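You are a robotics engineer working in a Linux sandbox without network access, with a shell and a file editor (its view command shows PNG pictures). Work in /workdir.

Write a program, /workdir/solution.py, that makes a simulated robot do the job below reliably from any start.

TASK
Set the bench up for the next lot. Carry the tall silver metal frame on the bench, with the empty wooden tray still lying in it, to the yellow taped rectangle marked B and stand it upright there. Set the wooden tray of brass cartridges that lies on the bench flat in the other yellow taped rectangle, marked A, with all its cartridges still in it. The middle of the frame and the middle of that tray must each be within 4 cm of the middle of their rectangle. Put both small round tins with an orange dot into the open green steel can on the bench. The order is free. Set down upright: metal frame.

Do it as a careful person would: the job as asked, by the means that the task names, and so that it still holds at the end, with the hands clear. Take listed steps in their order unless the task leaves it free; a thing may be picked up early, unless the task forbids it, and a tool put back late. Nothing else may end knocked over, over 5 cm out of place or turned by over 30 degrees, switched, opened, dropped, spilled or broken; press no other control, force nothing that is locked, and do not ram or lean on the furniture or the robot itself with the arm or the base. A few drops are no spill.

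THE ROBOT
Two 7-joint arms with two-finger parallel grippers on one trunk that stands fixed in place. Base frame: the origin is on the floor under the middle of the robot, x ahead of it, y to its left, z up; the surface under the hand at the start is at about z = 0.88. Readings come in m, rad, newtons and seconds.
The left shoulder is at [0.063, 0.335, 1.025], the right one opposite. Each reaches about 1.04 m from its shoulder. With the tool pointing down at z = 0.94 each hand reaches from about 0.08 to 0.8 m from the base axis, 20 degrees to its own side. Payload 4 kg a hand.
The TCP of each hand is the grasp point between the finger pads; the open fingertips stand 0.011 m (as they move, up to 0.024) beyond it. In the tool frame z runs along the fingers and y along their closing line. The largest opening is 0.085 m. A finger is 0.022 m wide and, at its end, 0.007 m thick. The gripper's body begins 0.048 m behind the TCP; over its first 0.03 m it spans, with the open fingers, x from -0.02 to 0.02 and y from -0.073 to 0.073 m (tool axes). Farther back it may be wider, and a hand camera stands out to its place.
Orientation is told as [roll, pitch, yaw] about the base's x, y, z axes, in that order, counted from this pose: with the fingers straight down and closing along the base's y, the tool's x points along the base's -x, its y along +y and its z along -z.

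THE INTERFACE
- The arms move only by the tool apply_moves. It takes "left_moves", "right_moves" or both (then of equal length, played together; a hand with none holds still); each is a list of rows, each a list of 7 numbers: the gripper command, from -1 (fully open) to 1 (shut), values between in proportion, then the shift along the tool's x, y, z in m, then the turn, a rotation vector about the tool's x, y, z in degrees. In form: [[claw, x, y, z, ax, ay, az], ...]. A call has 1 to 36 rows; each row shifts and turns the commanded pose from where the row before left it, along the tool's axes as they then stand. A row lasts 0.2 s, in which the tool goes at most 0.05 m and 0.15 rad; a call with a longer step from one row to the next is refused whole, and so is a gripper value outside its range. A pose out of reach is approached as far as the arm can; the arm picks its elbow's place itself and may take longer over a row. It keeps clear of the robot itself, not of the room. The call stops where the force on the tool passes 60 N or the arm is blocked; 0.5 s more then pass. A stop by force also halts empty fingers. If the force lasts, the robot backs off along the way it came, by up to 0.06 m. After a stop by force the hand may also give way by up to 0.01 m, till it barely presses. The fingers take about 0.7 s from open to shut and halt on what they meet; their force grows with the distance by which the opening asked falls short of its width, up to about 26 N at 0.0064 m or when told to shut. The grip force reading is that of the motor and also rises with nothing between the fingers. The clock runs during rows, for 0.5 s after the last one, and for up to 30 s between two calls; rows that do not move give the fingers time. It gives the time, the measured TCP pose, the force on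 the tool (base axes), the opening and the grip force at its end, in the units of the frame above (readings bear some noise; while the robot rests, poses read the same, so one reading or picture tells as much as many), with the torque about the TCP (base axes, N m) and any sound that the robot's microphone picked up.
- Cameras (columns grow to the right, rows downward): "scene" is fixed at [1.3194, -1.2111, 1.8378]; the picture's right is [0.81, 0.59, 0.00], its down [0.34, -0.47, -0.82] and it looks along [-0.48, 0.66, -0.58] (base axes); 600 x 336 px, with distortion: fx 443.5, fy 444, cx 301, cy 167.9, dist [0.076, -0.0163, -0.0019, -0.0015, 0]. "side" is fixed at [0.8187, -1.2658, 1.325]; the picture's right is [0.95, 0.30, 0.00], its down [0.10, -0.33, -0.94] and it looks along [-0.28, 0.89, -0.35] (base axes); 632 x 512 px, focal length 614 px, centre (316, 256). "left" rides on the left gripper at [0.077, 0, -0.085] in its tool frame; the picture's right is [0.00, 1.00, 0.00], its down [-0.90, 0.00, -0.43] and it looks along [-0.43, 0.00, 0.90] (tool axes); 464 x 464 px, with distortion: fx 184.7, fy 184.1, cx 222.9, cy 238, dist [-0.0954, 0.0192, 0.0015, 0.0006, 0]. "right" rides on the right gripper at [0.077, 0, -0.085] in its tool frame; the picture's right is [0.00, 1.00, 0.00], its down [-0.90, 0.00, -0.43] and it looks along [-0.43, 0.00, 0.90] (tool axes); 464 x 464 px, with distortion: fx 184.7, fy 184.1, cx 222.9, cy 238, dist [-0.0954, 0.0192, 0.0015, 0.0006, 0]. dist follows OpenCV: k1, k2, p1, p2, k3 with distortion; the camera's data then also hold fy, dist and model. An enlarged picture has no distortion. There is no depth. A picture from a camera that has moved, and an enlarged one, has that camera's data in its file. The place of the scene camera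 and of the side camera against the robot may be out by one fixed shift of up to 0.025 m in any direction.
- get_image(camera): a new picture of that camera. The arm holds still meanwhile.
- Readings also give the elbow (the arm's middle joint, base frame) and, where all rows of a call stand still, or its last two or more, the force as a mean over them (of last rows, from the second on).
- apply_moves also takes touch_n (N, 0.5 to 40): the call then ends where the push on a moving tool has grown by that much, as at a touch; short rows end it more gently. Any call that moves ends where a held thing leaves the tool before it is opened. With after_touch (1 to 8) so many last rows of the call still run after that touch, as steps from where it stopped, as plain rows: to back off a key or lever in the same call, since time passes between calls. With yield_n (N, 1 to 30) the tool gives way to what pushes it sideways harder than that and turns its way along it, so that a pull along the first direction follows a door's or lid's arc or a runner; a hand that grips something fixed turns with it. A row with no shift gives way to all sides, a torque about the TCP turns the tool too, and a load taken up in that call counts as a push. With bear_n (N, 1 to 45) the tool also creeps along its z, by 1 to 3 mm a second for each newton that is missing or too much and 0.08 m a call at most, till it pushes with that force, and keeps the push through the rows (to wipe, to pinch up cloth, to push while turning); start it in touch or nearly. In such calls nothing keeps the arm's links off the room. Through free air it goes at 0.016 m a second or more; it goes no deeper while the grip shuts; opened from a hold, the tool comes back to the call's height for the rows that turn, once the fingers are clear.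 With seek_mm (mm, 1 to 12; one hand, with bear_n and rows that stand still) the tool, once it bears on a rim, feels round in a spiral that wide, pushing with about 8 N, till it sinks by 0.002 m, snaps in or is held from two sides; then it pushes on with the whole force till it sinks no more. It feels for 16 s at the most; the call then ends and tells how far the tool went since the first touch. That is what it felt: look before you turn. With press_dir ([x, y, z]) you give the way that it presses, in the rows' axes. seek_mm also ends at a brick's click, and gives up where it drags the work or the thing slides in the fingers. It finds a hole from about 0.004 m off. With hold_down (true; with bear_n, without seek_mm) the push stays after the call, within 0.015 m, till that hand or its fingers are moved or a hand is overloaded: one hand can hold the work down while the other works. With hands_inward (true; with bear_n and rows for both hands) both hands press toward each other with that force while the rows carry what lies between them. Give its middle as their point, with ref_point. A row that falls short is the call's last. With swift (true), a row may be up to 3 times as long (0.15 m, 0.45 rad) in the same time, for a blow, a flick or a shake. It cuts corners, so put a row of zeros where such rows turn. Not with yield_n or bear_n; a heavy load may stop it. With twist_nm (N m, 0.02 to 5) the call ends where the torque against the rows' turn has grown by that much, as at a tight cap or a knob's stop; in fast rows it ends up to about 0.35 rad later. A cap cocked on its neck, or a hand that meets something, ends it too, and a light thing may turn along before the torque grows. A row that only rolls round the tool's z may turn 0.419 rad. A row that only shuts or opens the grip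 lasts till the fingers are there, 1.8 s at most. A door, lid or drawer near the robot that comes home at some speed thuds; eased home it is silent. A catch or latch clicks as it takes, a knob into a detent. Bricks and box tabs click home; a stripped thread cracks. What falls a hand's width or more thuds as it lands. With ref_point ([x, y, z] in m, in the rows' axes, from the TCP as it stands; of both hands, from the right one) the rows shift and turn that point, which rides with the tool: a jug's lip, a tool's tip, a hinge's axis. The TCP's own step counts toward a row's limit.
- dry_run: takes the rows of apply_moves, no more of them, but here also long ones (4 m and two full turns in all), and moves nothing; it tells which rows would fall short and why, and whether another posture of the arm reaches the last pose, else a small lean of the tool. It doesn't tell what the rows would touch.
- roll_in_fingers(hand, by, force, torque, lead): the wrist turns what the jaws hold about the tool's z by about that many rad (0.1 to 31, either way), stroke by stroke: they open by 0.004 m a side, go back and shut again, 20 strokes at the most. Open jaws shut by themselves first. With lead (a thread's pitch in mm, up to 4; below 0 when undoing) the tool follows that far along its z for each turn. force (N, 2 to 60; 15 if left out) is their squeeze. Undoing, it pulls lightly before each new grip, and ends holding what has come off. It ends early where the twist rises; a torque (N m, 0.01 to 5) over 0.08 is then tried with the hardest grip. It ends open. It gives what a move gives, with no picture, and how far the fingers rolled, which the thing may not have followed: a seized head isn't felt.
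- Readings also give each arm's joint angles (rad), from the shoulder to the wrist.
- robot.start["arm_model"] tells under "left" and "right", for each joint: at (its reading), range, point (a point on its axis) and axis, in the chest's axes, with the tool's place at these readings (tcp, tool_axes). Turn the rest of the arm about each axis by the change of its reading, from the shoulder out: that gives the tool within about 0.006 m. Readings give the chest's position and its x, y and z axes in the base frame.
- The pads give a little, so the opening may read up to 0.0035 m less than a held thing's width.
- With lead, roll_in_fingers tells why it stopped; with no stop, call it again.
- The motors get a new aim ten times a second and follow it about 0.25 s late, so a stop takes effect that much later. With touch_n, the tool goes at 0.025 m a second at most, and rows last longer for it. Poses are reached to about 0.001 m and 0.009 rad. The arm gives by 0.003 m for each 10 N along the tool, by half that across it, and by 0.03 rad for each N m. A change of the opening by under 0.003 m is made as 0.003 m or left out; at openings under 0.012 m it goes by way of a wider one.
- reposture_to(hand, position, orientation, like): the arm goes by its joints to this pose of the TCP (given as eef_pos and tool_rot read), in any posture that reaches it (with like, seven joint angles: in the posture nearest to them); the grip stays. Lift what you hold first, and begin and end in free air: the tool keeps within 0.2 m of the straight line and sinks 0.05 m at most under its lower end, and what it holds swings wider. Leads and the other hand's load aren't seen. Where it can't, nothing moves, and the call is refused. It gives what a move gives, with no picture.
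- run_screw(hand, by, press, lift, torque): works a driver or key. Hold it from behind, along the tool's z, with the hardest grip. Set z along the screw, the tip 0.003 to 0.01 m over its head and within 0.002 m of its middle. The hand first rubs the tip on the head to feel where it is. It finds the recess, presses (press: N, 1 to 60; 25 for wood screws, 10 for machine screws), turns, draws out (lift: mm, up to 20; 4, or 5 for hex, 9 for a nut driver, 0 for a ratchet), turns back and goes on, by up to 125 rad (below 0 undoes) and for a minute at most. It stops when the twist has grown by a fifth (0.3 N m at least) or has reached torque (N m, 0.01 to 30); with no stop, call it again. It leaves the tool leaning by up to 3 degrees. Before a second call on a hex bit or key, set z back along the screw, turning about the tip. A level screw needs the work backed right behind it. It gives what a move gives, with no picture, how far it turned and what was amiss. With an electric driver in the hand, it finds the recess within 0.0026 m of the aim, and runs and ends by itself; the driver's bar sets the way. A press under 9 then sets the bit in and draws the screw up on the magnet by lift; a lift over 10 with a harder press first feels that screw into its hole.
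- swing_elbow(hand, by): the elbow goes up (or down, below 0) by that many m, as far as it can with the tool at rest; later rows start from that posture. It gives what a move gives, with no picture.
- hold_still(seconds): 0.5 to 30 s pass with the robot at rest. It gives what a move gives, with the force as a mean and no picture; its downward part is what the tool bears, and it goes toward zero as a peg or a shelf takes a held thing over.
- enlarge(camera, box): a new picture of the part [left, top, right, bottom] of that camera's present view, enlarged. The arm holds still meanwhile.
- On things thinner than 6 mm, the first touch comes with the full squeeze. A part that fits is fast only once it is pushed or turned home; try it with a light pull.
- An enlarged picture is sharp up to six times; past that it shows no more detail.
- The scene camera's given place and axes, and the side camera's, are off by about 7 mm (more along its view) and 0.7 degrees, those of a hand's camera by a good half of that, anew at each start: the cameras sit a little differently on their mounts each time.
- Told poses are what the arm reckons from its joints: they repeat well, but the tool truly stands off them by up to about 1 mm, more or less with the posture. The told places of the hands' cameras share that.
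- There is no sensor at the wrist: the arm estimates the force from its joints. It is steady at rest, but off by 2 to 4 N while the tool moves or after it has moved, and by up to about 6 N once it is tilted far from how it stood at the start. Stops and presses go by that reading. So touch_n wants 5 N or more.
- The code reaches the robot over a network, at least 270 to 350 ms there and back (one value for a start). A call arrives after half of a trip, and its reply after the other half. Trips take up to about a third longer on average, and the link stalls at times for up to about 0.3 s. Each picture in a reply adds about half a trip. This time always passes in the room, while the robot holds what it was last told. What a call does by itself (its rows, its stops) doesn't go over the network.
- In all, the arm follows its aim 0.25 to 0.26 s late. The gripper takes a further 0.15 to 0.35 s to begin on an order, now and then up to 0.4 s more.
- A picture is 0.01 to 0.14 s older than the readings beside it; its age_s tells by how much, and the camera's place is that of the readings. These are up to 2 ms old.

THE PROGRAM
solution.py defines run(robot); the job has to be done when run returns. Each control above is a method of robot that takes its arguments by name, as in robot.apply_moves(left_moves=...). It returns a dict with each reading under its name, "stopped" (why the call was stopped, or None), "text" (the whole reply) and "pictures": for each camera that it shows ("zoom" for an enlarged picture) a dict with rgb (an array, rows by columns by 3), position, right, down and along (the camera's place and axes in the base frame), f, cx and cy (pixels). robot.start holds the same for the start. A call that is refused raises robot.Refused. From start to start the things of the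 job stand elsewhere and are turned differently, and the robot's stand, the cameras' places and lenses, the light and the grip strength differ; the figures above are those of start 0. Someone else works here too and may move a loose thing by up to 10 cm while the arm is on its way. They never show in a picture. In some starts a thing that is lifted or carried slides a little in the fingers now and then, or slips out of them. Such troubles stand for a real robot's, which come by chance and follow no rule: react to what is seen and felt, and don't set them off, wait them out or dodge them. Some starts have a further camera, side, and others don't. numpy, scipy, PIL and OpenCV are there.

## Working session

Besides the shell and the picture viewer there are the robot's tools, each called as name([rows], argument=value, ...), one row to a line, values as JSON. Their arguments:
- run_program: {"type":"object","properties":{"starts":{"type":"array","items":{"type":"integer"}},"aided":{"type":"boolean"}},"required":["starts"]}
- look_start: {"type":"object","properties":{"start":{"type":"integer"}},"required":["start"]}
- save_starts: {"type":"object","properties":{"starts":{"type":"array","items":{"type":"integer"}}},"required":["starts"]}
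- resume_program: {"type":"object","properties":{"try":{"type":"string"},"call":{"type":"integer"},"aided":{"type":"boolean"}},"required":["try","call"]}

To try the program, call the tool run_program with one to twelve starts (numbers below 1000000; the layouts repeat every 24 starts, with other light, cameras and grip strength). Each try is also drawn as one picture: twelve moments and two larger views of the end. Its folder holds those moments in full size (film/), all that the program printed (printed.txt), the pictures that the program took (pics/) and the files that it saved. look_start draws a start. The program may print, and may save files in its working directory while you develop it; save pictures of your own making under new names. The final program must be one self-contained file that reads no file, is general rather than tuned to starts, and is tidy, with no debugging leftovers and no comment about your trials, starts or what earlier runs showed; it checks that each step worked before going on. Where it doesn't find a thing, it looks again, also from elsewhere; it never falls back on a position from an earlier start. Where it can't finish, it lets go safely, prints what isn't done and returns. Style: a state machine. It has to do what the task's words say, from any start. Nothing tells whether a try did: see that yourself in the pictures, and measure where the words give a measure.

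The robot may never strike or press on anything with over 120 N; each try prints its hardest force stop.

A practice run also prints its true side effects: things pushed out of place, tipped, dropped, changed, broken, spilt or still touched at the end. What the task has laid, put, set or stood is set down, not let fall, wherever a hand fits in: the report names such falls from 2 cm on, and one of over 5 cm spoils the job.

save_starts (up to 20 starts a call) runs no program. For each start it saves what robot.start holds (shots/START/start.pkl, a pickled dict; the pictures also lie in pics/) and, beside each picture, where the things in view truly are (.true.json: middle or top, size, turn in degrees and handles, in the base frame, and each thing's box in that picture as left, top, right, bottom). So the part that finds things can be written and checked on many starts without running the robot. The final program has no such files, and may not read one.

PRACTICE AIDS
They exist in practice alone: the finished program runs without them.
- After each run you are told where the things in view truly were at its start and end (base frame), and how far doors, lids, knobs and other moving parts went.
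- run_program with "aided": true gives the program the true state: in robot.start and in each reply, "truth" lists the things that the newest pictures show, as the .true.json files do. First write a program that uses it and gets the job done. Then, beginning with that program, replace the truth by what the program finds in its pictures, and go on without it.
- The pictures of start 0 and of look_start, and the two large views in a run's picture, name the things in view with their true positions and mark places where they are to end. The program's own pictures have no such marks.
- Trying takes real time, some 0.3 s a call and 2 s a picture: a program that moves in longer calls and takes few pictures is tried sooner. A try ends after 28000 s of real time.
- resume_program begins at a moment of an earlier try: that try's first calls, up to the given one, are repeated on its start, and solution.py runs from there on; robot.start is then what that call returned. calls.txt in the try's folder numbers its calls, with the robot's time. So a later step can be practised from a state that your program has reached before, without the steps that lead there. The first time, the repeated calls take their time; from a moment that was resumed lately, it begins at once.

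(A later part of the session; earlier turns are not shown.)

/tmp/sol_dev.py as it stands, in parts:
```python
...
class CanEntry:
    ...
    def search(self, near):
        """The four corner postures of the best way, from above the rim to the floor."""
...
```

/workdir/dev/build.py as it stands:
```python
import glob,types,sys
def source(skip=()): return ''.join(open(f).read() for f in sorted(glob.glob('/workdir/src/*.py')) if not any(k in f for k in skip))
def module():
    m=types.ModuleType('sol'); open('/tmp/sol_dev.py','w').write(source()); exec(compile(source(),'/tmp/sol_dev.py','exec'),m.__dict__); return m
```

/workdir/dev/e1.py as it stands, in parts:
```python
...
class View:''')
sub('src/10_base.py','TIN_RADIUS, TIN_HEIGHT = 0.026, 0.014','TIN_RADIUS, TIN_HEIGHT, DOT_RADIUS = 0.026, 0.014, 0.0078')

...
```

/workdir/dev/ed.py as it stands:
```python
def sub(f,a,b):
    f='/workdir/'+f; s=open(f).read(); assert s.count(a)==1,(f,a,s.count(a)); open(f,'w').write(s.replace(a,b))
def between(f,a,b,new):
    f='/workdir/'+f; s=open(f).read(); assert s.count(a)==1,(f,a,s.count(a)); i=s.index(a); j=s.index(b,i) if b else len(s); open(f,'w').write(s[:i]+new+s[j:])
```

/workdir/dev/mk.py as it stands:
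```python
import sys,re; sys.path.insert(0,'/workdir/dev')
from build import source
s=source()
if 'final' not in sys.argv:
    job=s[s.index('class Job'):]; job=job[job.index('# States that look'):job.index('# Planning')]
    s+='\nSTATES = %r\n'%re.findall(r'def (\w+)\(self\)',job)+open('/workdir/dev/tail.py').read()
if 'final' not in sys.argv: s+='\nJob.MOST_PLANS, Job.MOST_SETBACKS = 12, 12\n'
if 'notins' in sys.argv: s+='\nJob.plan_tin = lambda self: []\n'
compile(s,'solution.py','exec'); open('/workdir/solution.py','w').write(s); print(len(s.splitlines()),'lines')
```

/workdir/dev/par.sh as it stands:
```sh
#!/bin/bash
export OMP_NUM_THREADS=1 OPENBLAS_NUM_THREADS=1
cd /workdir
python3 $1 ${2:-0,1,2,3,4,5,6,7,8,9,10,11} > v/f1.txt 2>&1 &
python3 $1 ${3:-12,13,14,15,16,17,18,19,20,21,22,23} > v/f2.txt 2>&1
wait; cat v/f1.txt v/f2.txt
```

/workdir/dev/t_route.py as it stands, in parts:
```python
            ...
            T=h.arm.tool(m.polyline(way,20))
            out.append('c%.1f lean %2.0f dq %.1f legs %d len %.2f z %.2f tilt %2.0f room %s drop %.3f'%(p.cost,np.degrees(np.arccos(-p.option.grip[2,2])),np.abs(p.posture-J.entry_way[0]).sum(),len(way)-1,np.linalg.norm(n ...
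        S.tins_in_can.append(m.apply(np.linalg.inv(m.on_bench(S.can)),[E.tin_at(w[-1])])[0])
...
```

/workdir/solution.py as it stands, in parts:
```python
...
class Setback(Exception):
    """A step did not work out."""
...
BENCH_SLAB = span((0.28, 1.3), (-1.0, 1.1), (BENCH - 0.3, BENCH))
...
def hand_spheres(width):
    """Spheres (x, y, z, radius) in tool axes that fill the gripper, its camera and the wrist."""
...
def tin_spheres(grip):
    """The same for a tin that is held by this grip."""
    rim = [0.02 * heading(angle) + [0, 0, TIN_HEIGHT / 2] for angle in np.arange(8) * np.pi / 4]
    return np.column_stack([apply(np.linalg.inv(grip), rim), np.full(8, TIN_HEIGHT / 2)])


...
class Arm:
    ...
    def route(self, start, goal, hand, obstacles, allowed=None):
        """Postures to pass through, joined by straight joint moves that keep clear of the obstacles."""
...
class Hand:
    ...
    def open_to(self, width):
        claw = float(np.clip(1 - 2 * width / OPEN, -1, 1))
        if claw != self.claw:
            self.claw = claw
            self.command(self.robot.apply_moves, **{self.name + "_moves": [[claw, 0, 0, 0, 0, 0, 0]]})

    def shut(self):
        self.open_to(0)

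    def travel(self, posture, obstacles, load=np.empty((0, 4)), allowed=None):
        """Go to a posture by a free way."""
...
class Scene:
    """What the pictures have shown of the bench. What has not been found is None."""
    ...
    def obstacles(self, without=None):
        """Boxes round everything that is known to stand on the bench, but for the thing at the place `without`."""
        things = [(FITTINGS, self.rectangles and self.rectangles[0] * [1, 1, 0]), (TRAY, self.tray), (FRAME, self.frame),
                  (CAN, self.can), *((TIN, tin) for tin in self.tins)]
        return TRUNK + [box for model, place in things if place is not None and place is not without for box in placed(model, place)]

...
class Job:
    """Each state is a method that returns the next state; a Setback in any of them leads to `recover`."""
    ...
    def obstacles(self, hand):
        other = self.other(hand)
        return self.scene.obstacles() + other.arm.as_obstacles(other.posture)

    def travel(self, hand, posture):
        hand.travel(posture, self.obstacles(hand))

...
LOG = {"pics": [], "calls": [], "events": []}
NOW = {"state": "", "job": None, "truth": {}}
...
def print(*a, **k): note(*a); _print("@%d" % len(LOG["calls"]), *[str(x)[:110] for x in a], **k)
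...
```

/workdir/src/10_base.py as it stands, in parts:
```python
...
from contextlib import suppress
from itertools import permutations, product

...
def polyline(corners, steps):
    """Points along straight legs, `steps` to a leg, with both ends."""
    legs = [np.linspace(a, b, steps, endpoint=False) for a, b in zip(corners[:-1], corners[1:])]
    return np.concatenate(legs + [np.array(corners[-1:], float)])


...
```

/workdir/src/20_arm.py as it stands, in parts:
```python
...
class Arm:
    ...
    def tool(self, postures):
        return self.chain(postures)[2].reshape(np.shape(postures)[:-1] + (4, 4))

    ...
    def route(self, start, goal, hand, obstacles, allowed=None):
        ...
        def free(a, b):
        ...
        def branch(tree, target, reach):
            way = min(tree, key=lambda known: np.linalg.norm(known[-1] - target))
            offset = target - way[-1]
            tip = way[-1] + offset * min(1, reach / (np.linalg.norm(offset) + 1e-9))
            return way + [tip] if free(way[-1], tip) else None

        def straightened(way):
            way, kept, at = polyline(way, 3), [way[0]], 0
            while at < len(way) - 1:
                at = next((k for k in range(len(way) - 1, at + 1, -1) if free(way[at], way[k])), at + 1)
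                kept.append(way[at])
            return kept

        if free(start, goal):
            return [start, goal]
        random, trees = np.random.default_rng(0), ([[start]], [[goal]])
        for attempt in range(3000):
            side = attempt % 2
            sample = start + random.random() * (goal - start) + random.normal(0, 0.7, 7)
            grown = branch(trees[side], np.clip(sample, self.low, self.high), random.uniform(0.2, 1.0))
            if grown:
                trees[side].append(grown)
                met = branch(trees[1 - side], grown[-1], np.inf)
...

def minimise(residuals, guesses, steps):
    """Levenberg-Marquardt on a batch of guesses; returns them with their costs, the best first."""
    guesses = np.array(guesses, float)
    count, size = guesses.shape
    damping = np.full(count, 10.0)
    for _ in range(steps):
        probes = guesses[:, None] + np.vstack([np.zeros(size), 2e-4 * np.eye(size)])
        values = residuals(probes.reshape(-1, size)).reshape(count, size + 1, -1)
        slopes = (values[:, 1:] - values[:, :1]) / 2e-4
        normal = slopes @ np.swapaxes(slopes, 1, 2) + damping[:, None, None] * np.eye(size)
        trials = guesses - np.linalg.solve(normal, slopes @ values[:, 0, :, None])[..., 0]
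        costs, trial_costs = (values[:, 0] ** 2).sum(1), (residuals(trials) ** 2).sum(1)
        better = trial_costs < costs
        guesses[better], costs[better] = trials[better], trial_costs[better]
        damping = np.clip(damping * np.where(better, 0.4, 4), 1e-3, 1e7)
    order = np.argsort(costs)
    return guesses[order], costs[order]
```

View /workdir/runs/025_start19/pics/000_side.png

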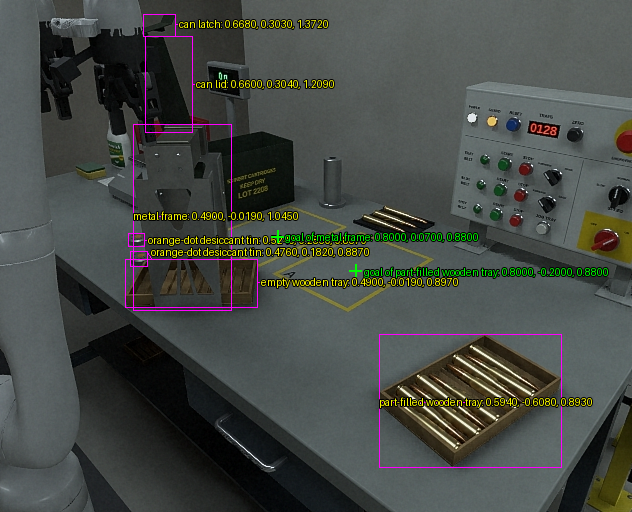

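```bash
cd /workdir/dev; cat > e2.py <<'E'
from ed import *
f='src/20_arm.py'
between(f,'''        if free(start, goal):
            return [start, goal]''','''

def minimise''','''        def search(seed):
            random, trees = np.random.default_rng(seed), ([[start]], [[goal]])
            for attempt in range(3000):
                side = attempt % 2
                sample = start + random.random() * (goal - start) + random.normal(0, 0.7, 7)
                grown = branch(trees[side], np.clip(sample, self.low, self.high), random.uniform(0.2, 1.0))
                if grown:
                    trees[side].append(grown)
                    met = branch(trees[1 - side], grown[-1], np.inf)
                    if met:
                        way = met + grown[-2::-1] if side else grown + met[-2::-1]
                        return straightened(straightened(way)[::-1])[::-1]
            return None

        def length(way):
            tool_steps = np.diff(self.tool(polyline(way, 12))[:, :3, 3], axis=0)
            return np.linalg.norm(tool_steps, axis=1).sum() + 0.05 * np.linalg.norm(np.diff(way, axis=0), axis=1).sum()

        if free(start, goal):
            return [start, goal]
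        return min(takewhile(bool, map(search, range(10))), key=length, default=None)
''')
sub('src/10_base.py','import permutations, product','import permutations, product, takewhile')
E
python3 e2.py; sed -i 's/np.arccos(-T\[:,2,2\])/np.arccos(-0.9999*T[:,2,2])/' t_route.py; cd ..; time dev/par.sh dev/t_route.py 7,10,18,11 19,20,16,0; python3 dev/mk.py
```

```text
 7 c2.6 lean  0 dq 2.2 legs 3 len 0.51 z 0.25 tilt 41 room [4. 6.] drop 0.017 | c3.4 lean  0 dq 2.3 legs 4 len 0.59 z 0.29 tilt 39 room [4. 5.] drop 0.019 14s
10 c2.3 lean  0 dq 1.5 legs 4 len 0.88 z 0.31 tilt 52 room [3. 4.] drop 0.019 | c2.9 lean  0 dq 3.1 legs 2 len 0.54 z 0.28 tilt 39 room [3. 5.] drop 0.025 15s
18 c2.3 lean  0 dq 2.1 legs 3 len 0.34 z 0.25 tilt 30 room [ 9. 29.] drop 0.010 | c3.2 lean  0 dq 2.0 legs 3 len 0.73 z 0.39 tilt 33 room [ 9. 25.] drop 0.014 14s
11 c2.0 lean  0 dq 1.8 legs 2 len 0.36 z 0.27 tilt 31 room [ 9. 57.] drop 0.011 | c9.8 lean  0 dq 6.1 legs 3 len 0.38 z 0.25 tilt 19 room [ 9. 56.] drop 0.010 17s
19 c3.2 lean  0 dq 2.1 legs 4 len 0.78 z 0.42 tilt 42 room [-0.  0.] drop 0.031 | c3.5 lean  0 dq 2.6 legs 4 len 0.66 z 0.36 tilt 44 room [-0.  1.] drop 0.031 17s
20 c2.8 lean  0 dq 3.1 legs 2 len 0.46 z 0.26 tilt 48 room [ 1. 68.] drop 0.022 | c3.8 lean  0 dq 3.8 legs 3 len 0.84 z 0.46 tilt 45 room [ 3. 70.] drop 0.023 13s
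16 c2.3 lean  0 dq 1.4 legs 2 len 0.35 z 0.25 tilt 30 room [10. 24.] drop 0.010 | c5.3 lean 18 dq 4.3 legs 6 len 0.73 z 0.27 tilt 40 room [10. 24.] drop 0.013 18s
 0 c2.7 lean  0 dq 3.1 legs 2 len 0.49 z 0.25 tilt 33 room [ 9. 79.] drop 0.011 | c4.1 lean  0 dq 5.1 legs 1 len 0.64 z 0.27 tilt 41 room [ 9. 64.] drop 0.015 10s
1746 lines
real	0m59.811s
user	1m52.012s
sys	0m6.155s
```

run_program(starts=[42,43,30,31,32,34,40,68], aided=true)

```text
start 42: the program ran to its end; ended at 394 s after 175 calls; force stops 0; side effects: none; picture: runs/026_start42/film.png
truly, at the start (base frame, m): metal frame middle [0.627, 0.074, 1.045], turned -175.0 degrees; taped spot B top [0.85, 0.07, 0.88], turned -90.0 degrees; part-filled wooden tray middle [0.716, -0.564, 0.893], turned -5.0 degrees; taped spot A top [0.85, -0.2, 0.88], turned -90.0 degrees; orange-dot desiccant tin middle [0.466, 0.059, 0.887], turned 166.0 degrees; orange-dot desiccant tin middle [0.603, 0.456, 0.887], turned 94.0 degrees
truly, at the end (base frame, m): metal frame middle [0.857, 0.072, 1.045], turned -131.0 degrees; taped spot B top [0.85, 0.07, 0.88], turned -90.0 degrees; part-filled wooden tray middle [0.85, -0.203, 0.893], turned 90.0 degrees; taped spot A top [0.85, -0.2, 0.88], turned -90.0 degrees; orange-dot desiccant tin middle [0.856, 0.293, 0.891], turned -86.0 degrees; lot 2208 steel can top [0.85, 0.31, 0.883], turned 90.0 degrees; orange-dot desiccant tin middle [0.794, 0.292, 0.891], turned 85.0 degrees
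truly, parts that move: bench scale tare button slides from 0 (shut) to 2 (open) mm: -0 at the start, -0 to -0 on the way, -0 at the end; left bench drawer slides from 0 (shut) to 360 (open) mm: 0 at the start, 0 to 0 on the way, 0 at the end; can lid turns from 0 (shut) to 103 (open) degrees: 103 at the start, 103 to 103 on the way, 103 at the end; can latch turns from 0 (shut) to 70 (open) degrees: -0 at the start, -0 to -0 on the way, -0 at the end; right bench drawer slides from 0 (shut) to 360 (open) mm: 0 at the start, 0 to 0 on the way, 0 at the end
@31 Setback in grasp: the tin is not where it was seen before
@175 The bench is set up.
real 364 cpu 64

start 43: the program ran to its end; ended at 608 s after 249 calls; force stops 0; side effects: orange-dot desiccant tin was let fall 3 cm into its place; picture: runs/026_start43/film.png
truly, at the start (base frame, m): metal frame middle [0.49, -0.019, 1.045], turned -134.0 degrees; taped spot B top [0.8, 0.07, 0.88], turned -90.0 degrees; part-filled wooden tray middle [0.594, -0.608, 0.893], turned -100.0 degrees; taped spot A top [0.8, -0.2, 0.88], turned -90.0 degrees; orange-dot desiccant tin middle [0.476, 0.182, 0.887], turned 29.0 degrees; orange-dot desiccant tin middle [0.524, 0.283, 0.887], turned 178.0 degrees; can lid middle [0.66, 0.304, 1.209], turned to 103.0 degrees (shut 0.0, open 103.0); can latch middle [0.668, 0.303, 1.372], turned to -0.0 degrees (shut 0.0, open 70.0); empty wooden tray middle [0.49, -0.019, 0.897], turned -134.0 degrees
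truly, at the end (base frame, m): metal frame middle [0.801, 0.062, 1.045], turned -115.0 degrees; taped spot B top [0.8, 0.07, 0.88], turned -90.0 degrees; part-filled wooden tray middle [0.804, -0.195, 0.893], turned -90.0 degrees; taped spot A top [0.8, -0.2, 0.88], turned -90.0 degrees; orange-dot desiccant tin middle [0.796, 0.333, 0.905], turned 0.0 degrees; orange-dot desiccant tin middle [0.804, 0.339, 0.891], turned 121.0 degrees; can latch middle [0.668, 0.303, 1.372], turned to -0.0 degrees (shut 0.0, open 70.0); can lid middle [0.66, 0.304, 1.209], turned to 103.0 degrees (shut 0.0, open 103.0)
truly, parts that move: can lid turns from 0 (shut) to 103 (open) degrees: 103 at the start, 103 to 103 on the way, 103 at the end; can latch turns from 0 (shut) to 70 (open) degrees: -0 at the start, -0 to -0 on the way, -0 at the end; bench scale tare button slides from 0 (shut) to 2 (open) mm: -0 at the start, -0 to -0 on the way, -0 at the end; left bench drawer slides from 0 (shut) to 360 (open) mm: 0 at the start, 0 to 0 on the way, 0 at the end; spray bottle trigger turns from 0 (shut) to 20 (open) degrees: -0 at the start, -0 to -0 on the way, -0 at the end; reset button slides from 0 (shut) to 4 (open) mm: -0 at the start, -0 to -0 on the way, -0 at the end; right bench drawer slides from 0 (shut) to 360 (open) mm: 0 at the start, 0 to 0 on the way, 0 at the end
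@39 Setback in bring_tin: stopped in row 4 (left hand): the held thing left the tool; the commanded pose is now th
@248 The bench is set up.
real 540 cpu 116

start 30: the program ran to its end; ended at 337 s after 149 calls; force stops 0; side effects: none; picture: runs/026_start30/film.png
truly, at the start (base frame, m): metal frame middle [0.495, 0.044, 1.045], turned -16.0 degrees; taped spot B top [0.8, 0.12, 0.88], turned -90.0 degrees; part-filled wooden tray middle [0.593, -0.445, 0.893], turned -108.0 degrees; taped spot A top [0.8, -0.15, 0.88], turned -90.0 degrees; orange-dot desiccant tin middle [0.508, 0.467, 0.887], turned 0.0 degrees; orange-dot desiccant tin middle [0.495, 0.272, 0.887], turned -47.0 degrees; empty wooden tray middle [0.495, 0.044, 0.897], turned -16.0 degrees
truly, at the end (base frame, m): metal frame middle [0.802, 0.104, 1.045], turned -58.0 degrees; taped spot B top [0.8, 0.12, 0.88], turned -90.0 degrees; part-filled wooden tray middle [0.8, -0.15, 0.893], turned -90.0 degrees; taped spot A top [0.8, -0.15, 0.88], turned -90.0 degrees; orange-dot desiccant tin middle [0.746, 0.306, 0.891], turned -51.0 degrees; lot 2208 steel can top [0.743, 0.325, 0.883], turned 95.0 degrees; orange-dot desiccant tin middle [0.683, 0.3, 0.891], turned -19.0 degrees
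truly, parts that move: bench scale tare button slides from 0 (shut) to 2 (open) mm: -0 at the start, -0 to -0 on the way, -0 at the end; left bench drawer slides from 0 (shut) to 360 (open) mm: 0 at the start, 0 to 0 on the way, 0 at the end; can lid turns from 0 (shut) to 103 (open) degrees: 103 at the start, 103 to 103 on the way, 103 at the end; can latch turns from 0 (shut) to 70 (open) degrees: -0 at the start, -0 to -0 on the way, -0 at the end; right bench drawer slides from 0 (shut) to 360 (open) mm: 0 at the start, 0 to 0 on the way, 0 at the end
@149 The bench is set up.
real 323 cpu 51

start 31: the program ran to its end; ended at 493 s after 214 calls; force stops 0; side effects: none; picture: runs/026_start31/film.png
truly, at the start (base frame, m): metal frame middle [0.408, 0.055, 1.045], turned 10.0 degrees; taped spot B top [0.75, 0.07, 0.88], turned -90.0 degrees; part-filled wooden tray middle [0.398, -0.438, 0.893], turned -170.0 degrees; taped spot A top [0.75, -0.2, 0.88], turned -90.0 degrees; orange-dot desiccant tin middle [0.471, 0.345, 0.887], turned 64.0 degrees; orange-dot desiccant tin middle [0.446, 0.456, 0.887], turned 36.0 degrees; can lid middle [0.589, 0.308, 1.209], turned to 103.0 degrees (shut 0.0, open 103.0); can latch middle [0.597, 0.308, 1.372], turned to -0.0 degrees (shut 0.0, open 70.0); empty wooden tray middle [0.408, 0.055, 0.897], turned 10.0 degrees; brass cartridge middle [0.379, -0.332, 0.893], turned -77.0 degrees
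truly, at the end (base frame, m): metal frame middle [0.749, 0.069, 1.045], turned -58.0 degrees; taped spot B top [0.75, 0.07, 0.88], turned -90.0 degrees; part-filled wooden tray middle [0.751, -0.201, 0.893], turned 90.0 degrees; taped spot A top [0.75, -0.2, 0.88], turned -90.0 degrees; orange-dot desiccant tin middle [0.774, 0.265, 0.891], turned 88.0 degrees; orange-dot desiccant tin middle [0.718, 0.266, 0.891], turned 49.0 degrees; can latch middle [0.597, 0.308, 1.372], turned to -0.0 degrees (shut 0.0, open 70.0); can lid middle [0.589, 0.308, 1.209], turned to 103.0 degrees (shut 0.0, open 103.0)
truly, parts that move: can lid turns from 0 (shut) to 103 (open) degrees: 103 at the start, 103 to 103 on the way, 103 at the end; can latch turns from 0 (shut) to 70 (open) degrees: -0 at the start, -0 to -0 on the way, -0 at the end; bench scale tare button slides from 0 (shut) to 2 (open) mm: -0 at the start, -0 to -0 on the way, -0 at the end; left bench drawer slides from 0 (shut) to 360 (open) mm: 0 at the start, 0 to 0 on the way, 0 at the end; right bench drawer slides from 0 (shut) to 360 (open) mm: 0 at the start, 0 to 0 on the way, 0 at the end; grey belt start button slides from 0 (shut) to 4 (open) mm: -0 at the start, -0 to -0 on the way, -0 at the end; reset button slides from 0 (shut) to 4 (open) mm: -0 at the start, -0 to -0 on the way, -0 at the end
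@214 The bench is set up.
real 436 cpu 76

start 32: the program ran to its end; ended at 397 s after 171 calls; force stops 0; side effects: none; picture: runs/026_start32/film.png
truly, at the start (base frame, m): metal frame middle [0.424, -0.213, 1.045], turned 4.0 degrees; taped spot B top [0.8, 0.07, 0.88], turned -90.0 degrees; part-filled wooden tray middle [0.556, -0.474, 0.893], turned 34.0 degrees; taped spot A top [0.8, -0.2, 0.88], turned -90.0 degrees; orange-dot desiccant tin middle [0.61, 0.1, 0.887], turned 46.0 degrees; lot 2208 steel can top [0.8, 0.31, 0.883], turned 90.0 degrees; orange-dot desiccant tin middle [0.462, 0.108, 0.887], turned -155.0 degrees; empty wooden tray middle [0.424, -0.213, 0.897], turned 4.0 degrees
truly, at the end (base frame, m): metal frame middle [0.798, 0.074, 1.045], turned 64.0 degrees; taped spot B top [0.8, 0.07, 0.88], turned -90.0 degrees; part-filled wooden tray middle [0.799, -0.201, 0.893], turned 90.0 degrees; taped spot A top [0.8, -0.2, 0.88], turned -90.0 degrees; orange-dot desiccant tin middle [0.738, 0.29, 0.891], turned 78.0 degrees; lot 2208 steel can top [0.8, 0.31, 0.883], turned 90.0 degrees; orange-dot desiccant tin middle [0.799, 0.29, 0.891], turned -117.0 degrees
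truly, parts that move: can lid turns from 0 (shut) to 103 (open) degrees: 103 at the start, 103 to 103 on the way, 103 at the end; can latch turns from 0 (shut) to 70 (open) degrees: -0 at the start, -0 to -0 on the way, -0 at the end; bench scale tare button slides from 0 (shut) to 2 (open) mm: -0 at the start, -0 to -0 on the way, -0 at the end; right bench drawer slides from 0 (shut) to 360 (open) mm: 0 at the start, 0 to 0 on the way, 0 at the end; left bench drawer slides from 0 (shut) to 360 (open) mm: 0 at the start, 0 to 0 on the way, 0 at the end
@31 Setback in grasp: the tin is not where it was seen before
@171 The bench is set up.
real 366 cpu 59

start 34: the program ran to its end; ended at 481 s after 209 calls; force stops 0; side effects: none; picture: runs/026_start34/film.png
truly, at the start (base frame, m): metal frame middle [0.494, -0.187, 1.045], turned -72.0 degrees; taped spot B top [0.8, 0.07, 0.88], turned -90.0 degrees; part-filled wooden tray middle [0.559, -0.465, 0.893], turned 74.0 degrees; taped spot A top [0.8, -0.2, 0.88], turned -90.0 degrees; orange-dot desiccant tin middle [0.494, 0.134, 0.887], turned 151.0 degrees; lot 2208 steel can top [0.822, 0.267, 0.883], turned -88.0 degrees; orange-dot desiccant tin middle [0.428, 0.491, 0.887], turned -164.0 degrees; can lid middle [0.632, 0.261, 1.209], turned to 103.0 degrees (shut 0.0, open 103.0); can latch middle [0.64, 0.261, 1.372], turned to -0.0 degrees (shut 0.0, open 70.0); empty wooden tray middle [0.494, -0.187, 0.897], turned -72.0 degrees
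truly, at the end (base frame, m): metal frame middle [0.803, 0.062, 1.045], turned -71.0 degrees; taped spot B top [0.8, 0.07, 0.88], turned -90.0 degrees; part-filled wooden tray middle [0.799, -0.2, 0.893], turned 90.0 degrees; taped spot A top [0.8, -0.2, 0.88], turned -90.0 degrees; orange-dot desiccant tin middle [0.759, 0.227, 0.891], turned -155.0 degrees; lot 2208 steel can top [0.822, 0.267, 0.883], turned -88.0 degrees; orange-dot desiccant tin middle [0.756, 0.229, 0.905], turned -167.0 degrees; can latch middle [0.64, 0.261, 1.372], turned to -0.0 degrees (shut 0.0, open 70.0); can lid middle [0.632, 0.261, 1.209], turned to 103.0 degrees (shut 0.0, open 103.0)
truly, parts that move: can lid turns from 0 (shut) to 103 (open) degrees: 103 at the start, 103 to 103 on the way, 103 at the end; can latch turns from 0 (shut) to 70 (open) degrees: -0 at the start, -0 to -0 on the way, -0 at the end; bench scale tare button slides from 0 (shut) to 2 (open) mm: -0 at the start, -0 to -0 on the way, -0 at the end; left bench drawer slides from 0 (shut) to 360 (open) mm: 0 at the start, 0 to 0 on the way, 0 at the end; right bench drawer slides from 0 (shut) to 360 (open) mm: 0 at the start, 0 to 0 on the way, 0 at the end
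@209 The bench is set up.
real 447 cpu 77

start 40: the program ran to its end; ended at 532 s after 234 calls; force stops 0; side effects: none; picture: runs/026_start40/film.png
truly, at the start (base frame, m): metal frame middle [0.455, -0.157, 1.045], turned 84.0 degrees; taped spot B top [0.8, 0.07, 0.88], turned -90.0 degrees; part-filled wooden tray middle [0.467, -0.571, 0.893], turned 158.0 degrees; taped spot A top [0.8, -0.2, 0.88], turned -90.0 degrees; orange-dot desiccant tin middle [0.48, 0.164, 0.887], turned -131.0 degrees; lot 2208 steel can top [0.737, 0.279, 0.883], turned -83.0 degrees; orange-dot desiccant tin middle [0.547, 0.484, 0.887], turned -110.0 degrees; can lid middle [0.548, 0.255, 1.209], turned to 103.0 degrees (shut 0.0, open 103.0); can latch middle [0.556, 0.256, 1.372], turned to -0.0 degrees (shut 0.0, open 70.0); empty wooden tray middle [0.455, -0.157, 0.897], turned 84.0 degrees
truly, at the end (base frame, m): metal frame middle [0.806, 0.065, 1.045], turned 114.0 degrees; taped spot B top [0.8, 0.07, 0.88], turned -90.0 degrees; part-filled wooden tray middle [0.803, -0.197, 0.893], turned 91.0 degrees; taped spot A top [0.8, -0.2, 0.88], turned -90.0 degrees; orange-dot desiccant tin middle [0.782, 0.262, 0.891], turned 154.0 degrees; lot 2208 steel can top [0.737, 0.279, 0.883], turned -83.0 degrees; orange-dot desiccant tin middle [0.717, 0.256, 0.891], turned -139.0 degrees; can latch middle [0.556, 0.256, 1.372], turned to -0.0 degrees (shut 0.0, open 70.0); can lid middle [0.548, 0.255, 1.209], turned to 103.0 degrees (shut 0.0, open 103.0)
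truly, parts that move: can lid turns from 0 (shut) to 103 (open) degrees: 103 at the start, 103 to 103 on the way, 103 at the end; can latch turns from 0 (shut) to 70 (open) degrees: -0 at the start, -0 to -0 on the way, -0 at the end; bench scale tare button slides from 0 (shut) to 2 (open) mm: -0 at the start, -0 to -0 on the way, -0 at the end; left bench drawer slides from 0 (shut) to 360 (open) mm: 0 at the start, 0 to 0 on the way, 0 at the end; right bench drawer slides from 0 (shut) to 360 (open) mm: 0 at the start, 0 to 0 on the way, 0 at the end
@39 Setback in grasp: the tin is not where it was seen before
@234 The bench is set up.
real 494 cpu 89

start 68: the program ran to its end; ended at 451 s after 199 calls; force stops 0; side effects: orange-dot desiccant tin was let fall 3 cm into its place; picture: runs/026_start68/film.png
truly, at the start (base frame, m): metal frame middle [0.641, 0.088, 1.045], turned 9.0 degrees; taped spot B top [0.85, 0.07, 0.88], turned -90.0 degrees; part-filled wooden tray middle [0.706, -0.588, 0.893], turned -166.0 degrees; taped spot A top [0.85, -0.2, 0.88], turned -90.0 degrees; orange-dot desiccant tin middle [0.445, 0.003, 0.887], turned -118.0 degrees; lot 2208 steel can top [0.962, 0.273, 0.883], turned 97.0 degrees; orange-dot desiccant tin middle [0.512, 0.37, 0.887], turned -127.0 degrees
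truly, at the end (base frame, m): metal frame middle [0.838, 0.053, 1.045], turned -72.0 degrees; taped spot B top [0.85, 0.07, 0.88], turned -90.0 degrees; part-filled wooden tray middle [0.846, -0.203, 0.893], turned -91.0 degrees; taped spot A top [0.85, -0.2, 0.88], turned -90.0 degrees; orange-dot desiccant tin middle [0.993, 0.266, 0.905], turned -101.0 degrees; lot 2208 steel can top [0.962, 0.273, 0.883], turned 97.0 degrees; orange-dot desiccant tin middle [0.993, 0.263, 0.891], turned -157.0 degrees
truly, parts that move: bench scale tare button slides from 0 (shut) to 2 (open) mm: -0 at the start, -0 to -0 on the way, -0 at the end; left bench drawer slides from 0 (shut) to 360 (open) mm: 0 at the start, 0 to 0 on the way, 0 at the end; can lid turns from 0 (shut) to 103 (open) degrees: 103 at the start, 103 to 103 on the way, 103 at the end; can latch turns from 0 (shut) to 70 (open) degrees: -0 at the start, -0 to -0 on the way, -0 at the end; right bench drawer slides from 0 (shut) to 360 (open) mm: 0 at the start, 0 to 0 on the way, 0 at the end; reset button slides from 0 (shut) to 4 (open) mm: -0 at the start, -0 to -0 on the way, -0 at the end; tray belt start button slides from 0 (shut) to 4 (open) mm: -0 at the start, -0 to -0 on the way, -0 at the end
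@199 The bench is set up.
real 400 cpu 61
```

```bash
cd /workdir; cat > dev/drop.py <<'E'

_travel_with_tin = Job.travel_with_tin
DROPS = {"n": 0, "rng": None}
def _dropping(self, posture):
    hand = self.plan.hand
    if DROPS["rng"] is None: DROPS["rng"] = np.random.default_rng(int(1e6 * abs(self.place[0])) % 100000)
    if NOW["state"] == "bring_tin" and DROPS["n"] < 3:
        DROPS["n"] += 1
        way = hand.arm.route(hand.posture, posture, np.vstack([hand_spheres(hand.width), tin_spheres(self.grip)]), [*self.obstacles(hand), BENCH_SLAB], lambda p: p[:, 0] > 0.4)
        pts = polyline(way, 12); T = hand.arm.tool(pts)[:, :3, 3]; s = np.concatenate([[0], np.cumsum(np.linalg.norm(np.diff(T, axis=0), axis=1))])
        k = int(np.searchsorted(s, DROPS["rng"].uniform(0.15, 0.9) * s[-1]))
        hand.travel(pts[k], self.obstacles(hand), tin_spheres(self.grip))
        hand.open_to(0.07); print("test release at", np.round(hand.tool[:3, 3], 2), "tilt %.0f" % np.degrees(np.arccos(-0.9999 * hand.tool[2, 2]))); hand.shut()
        raise Setback("test")
    _travel_with_tin(self, posture)
Job.travel_with_tin = _dropping
Job.plan_frame = Job.plan_tray = lambda self: []
_lu = Scene.locate_upturned_tin
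def _lu2(self):
    n, c = len(self.tins), len(LOG["calls"]); _lu(self); print("upturned search", len(LOG["calls"]) - c, "calls", [np.round(t[:2], 3).tolist() for t in self.tins[n:]])
Scene.locate_upturned_tin = _lu2
E
python3 dev/mk.py; cat dev/drop.py >> solution.py
```

```text
1746 lines
```

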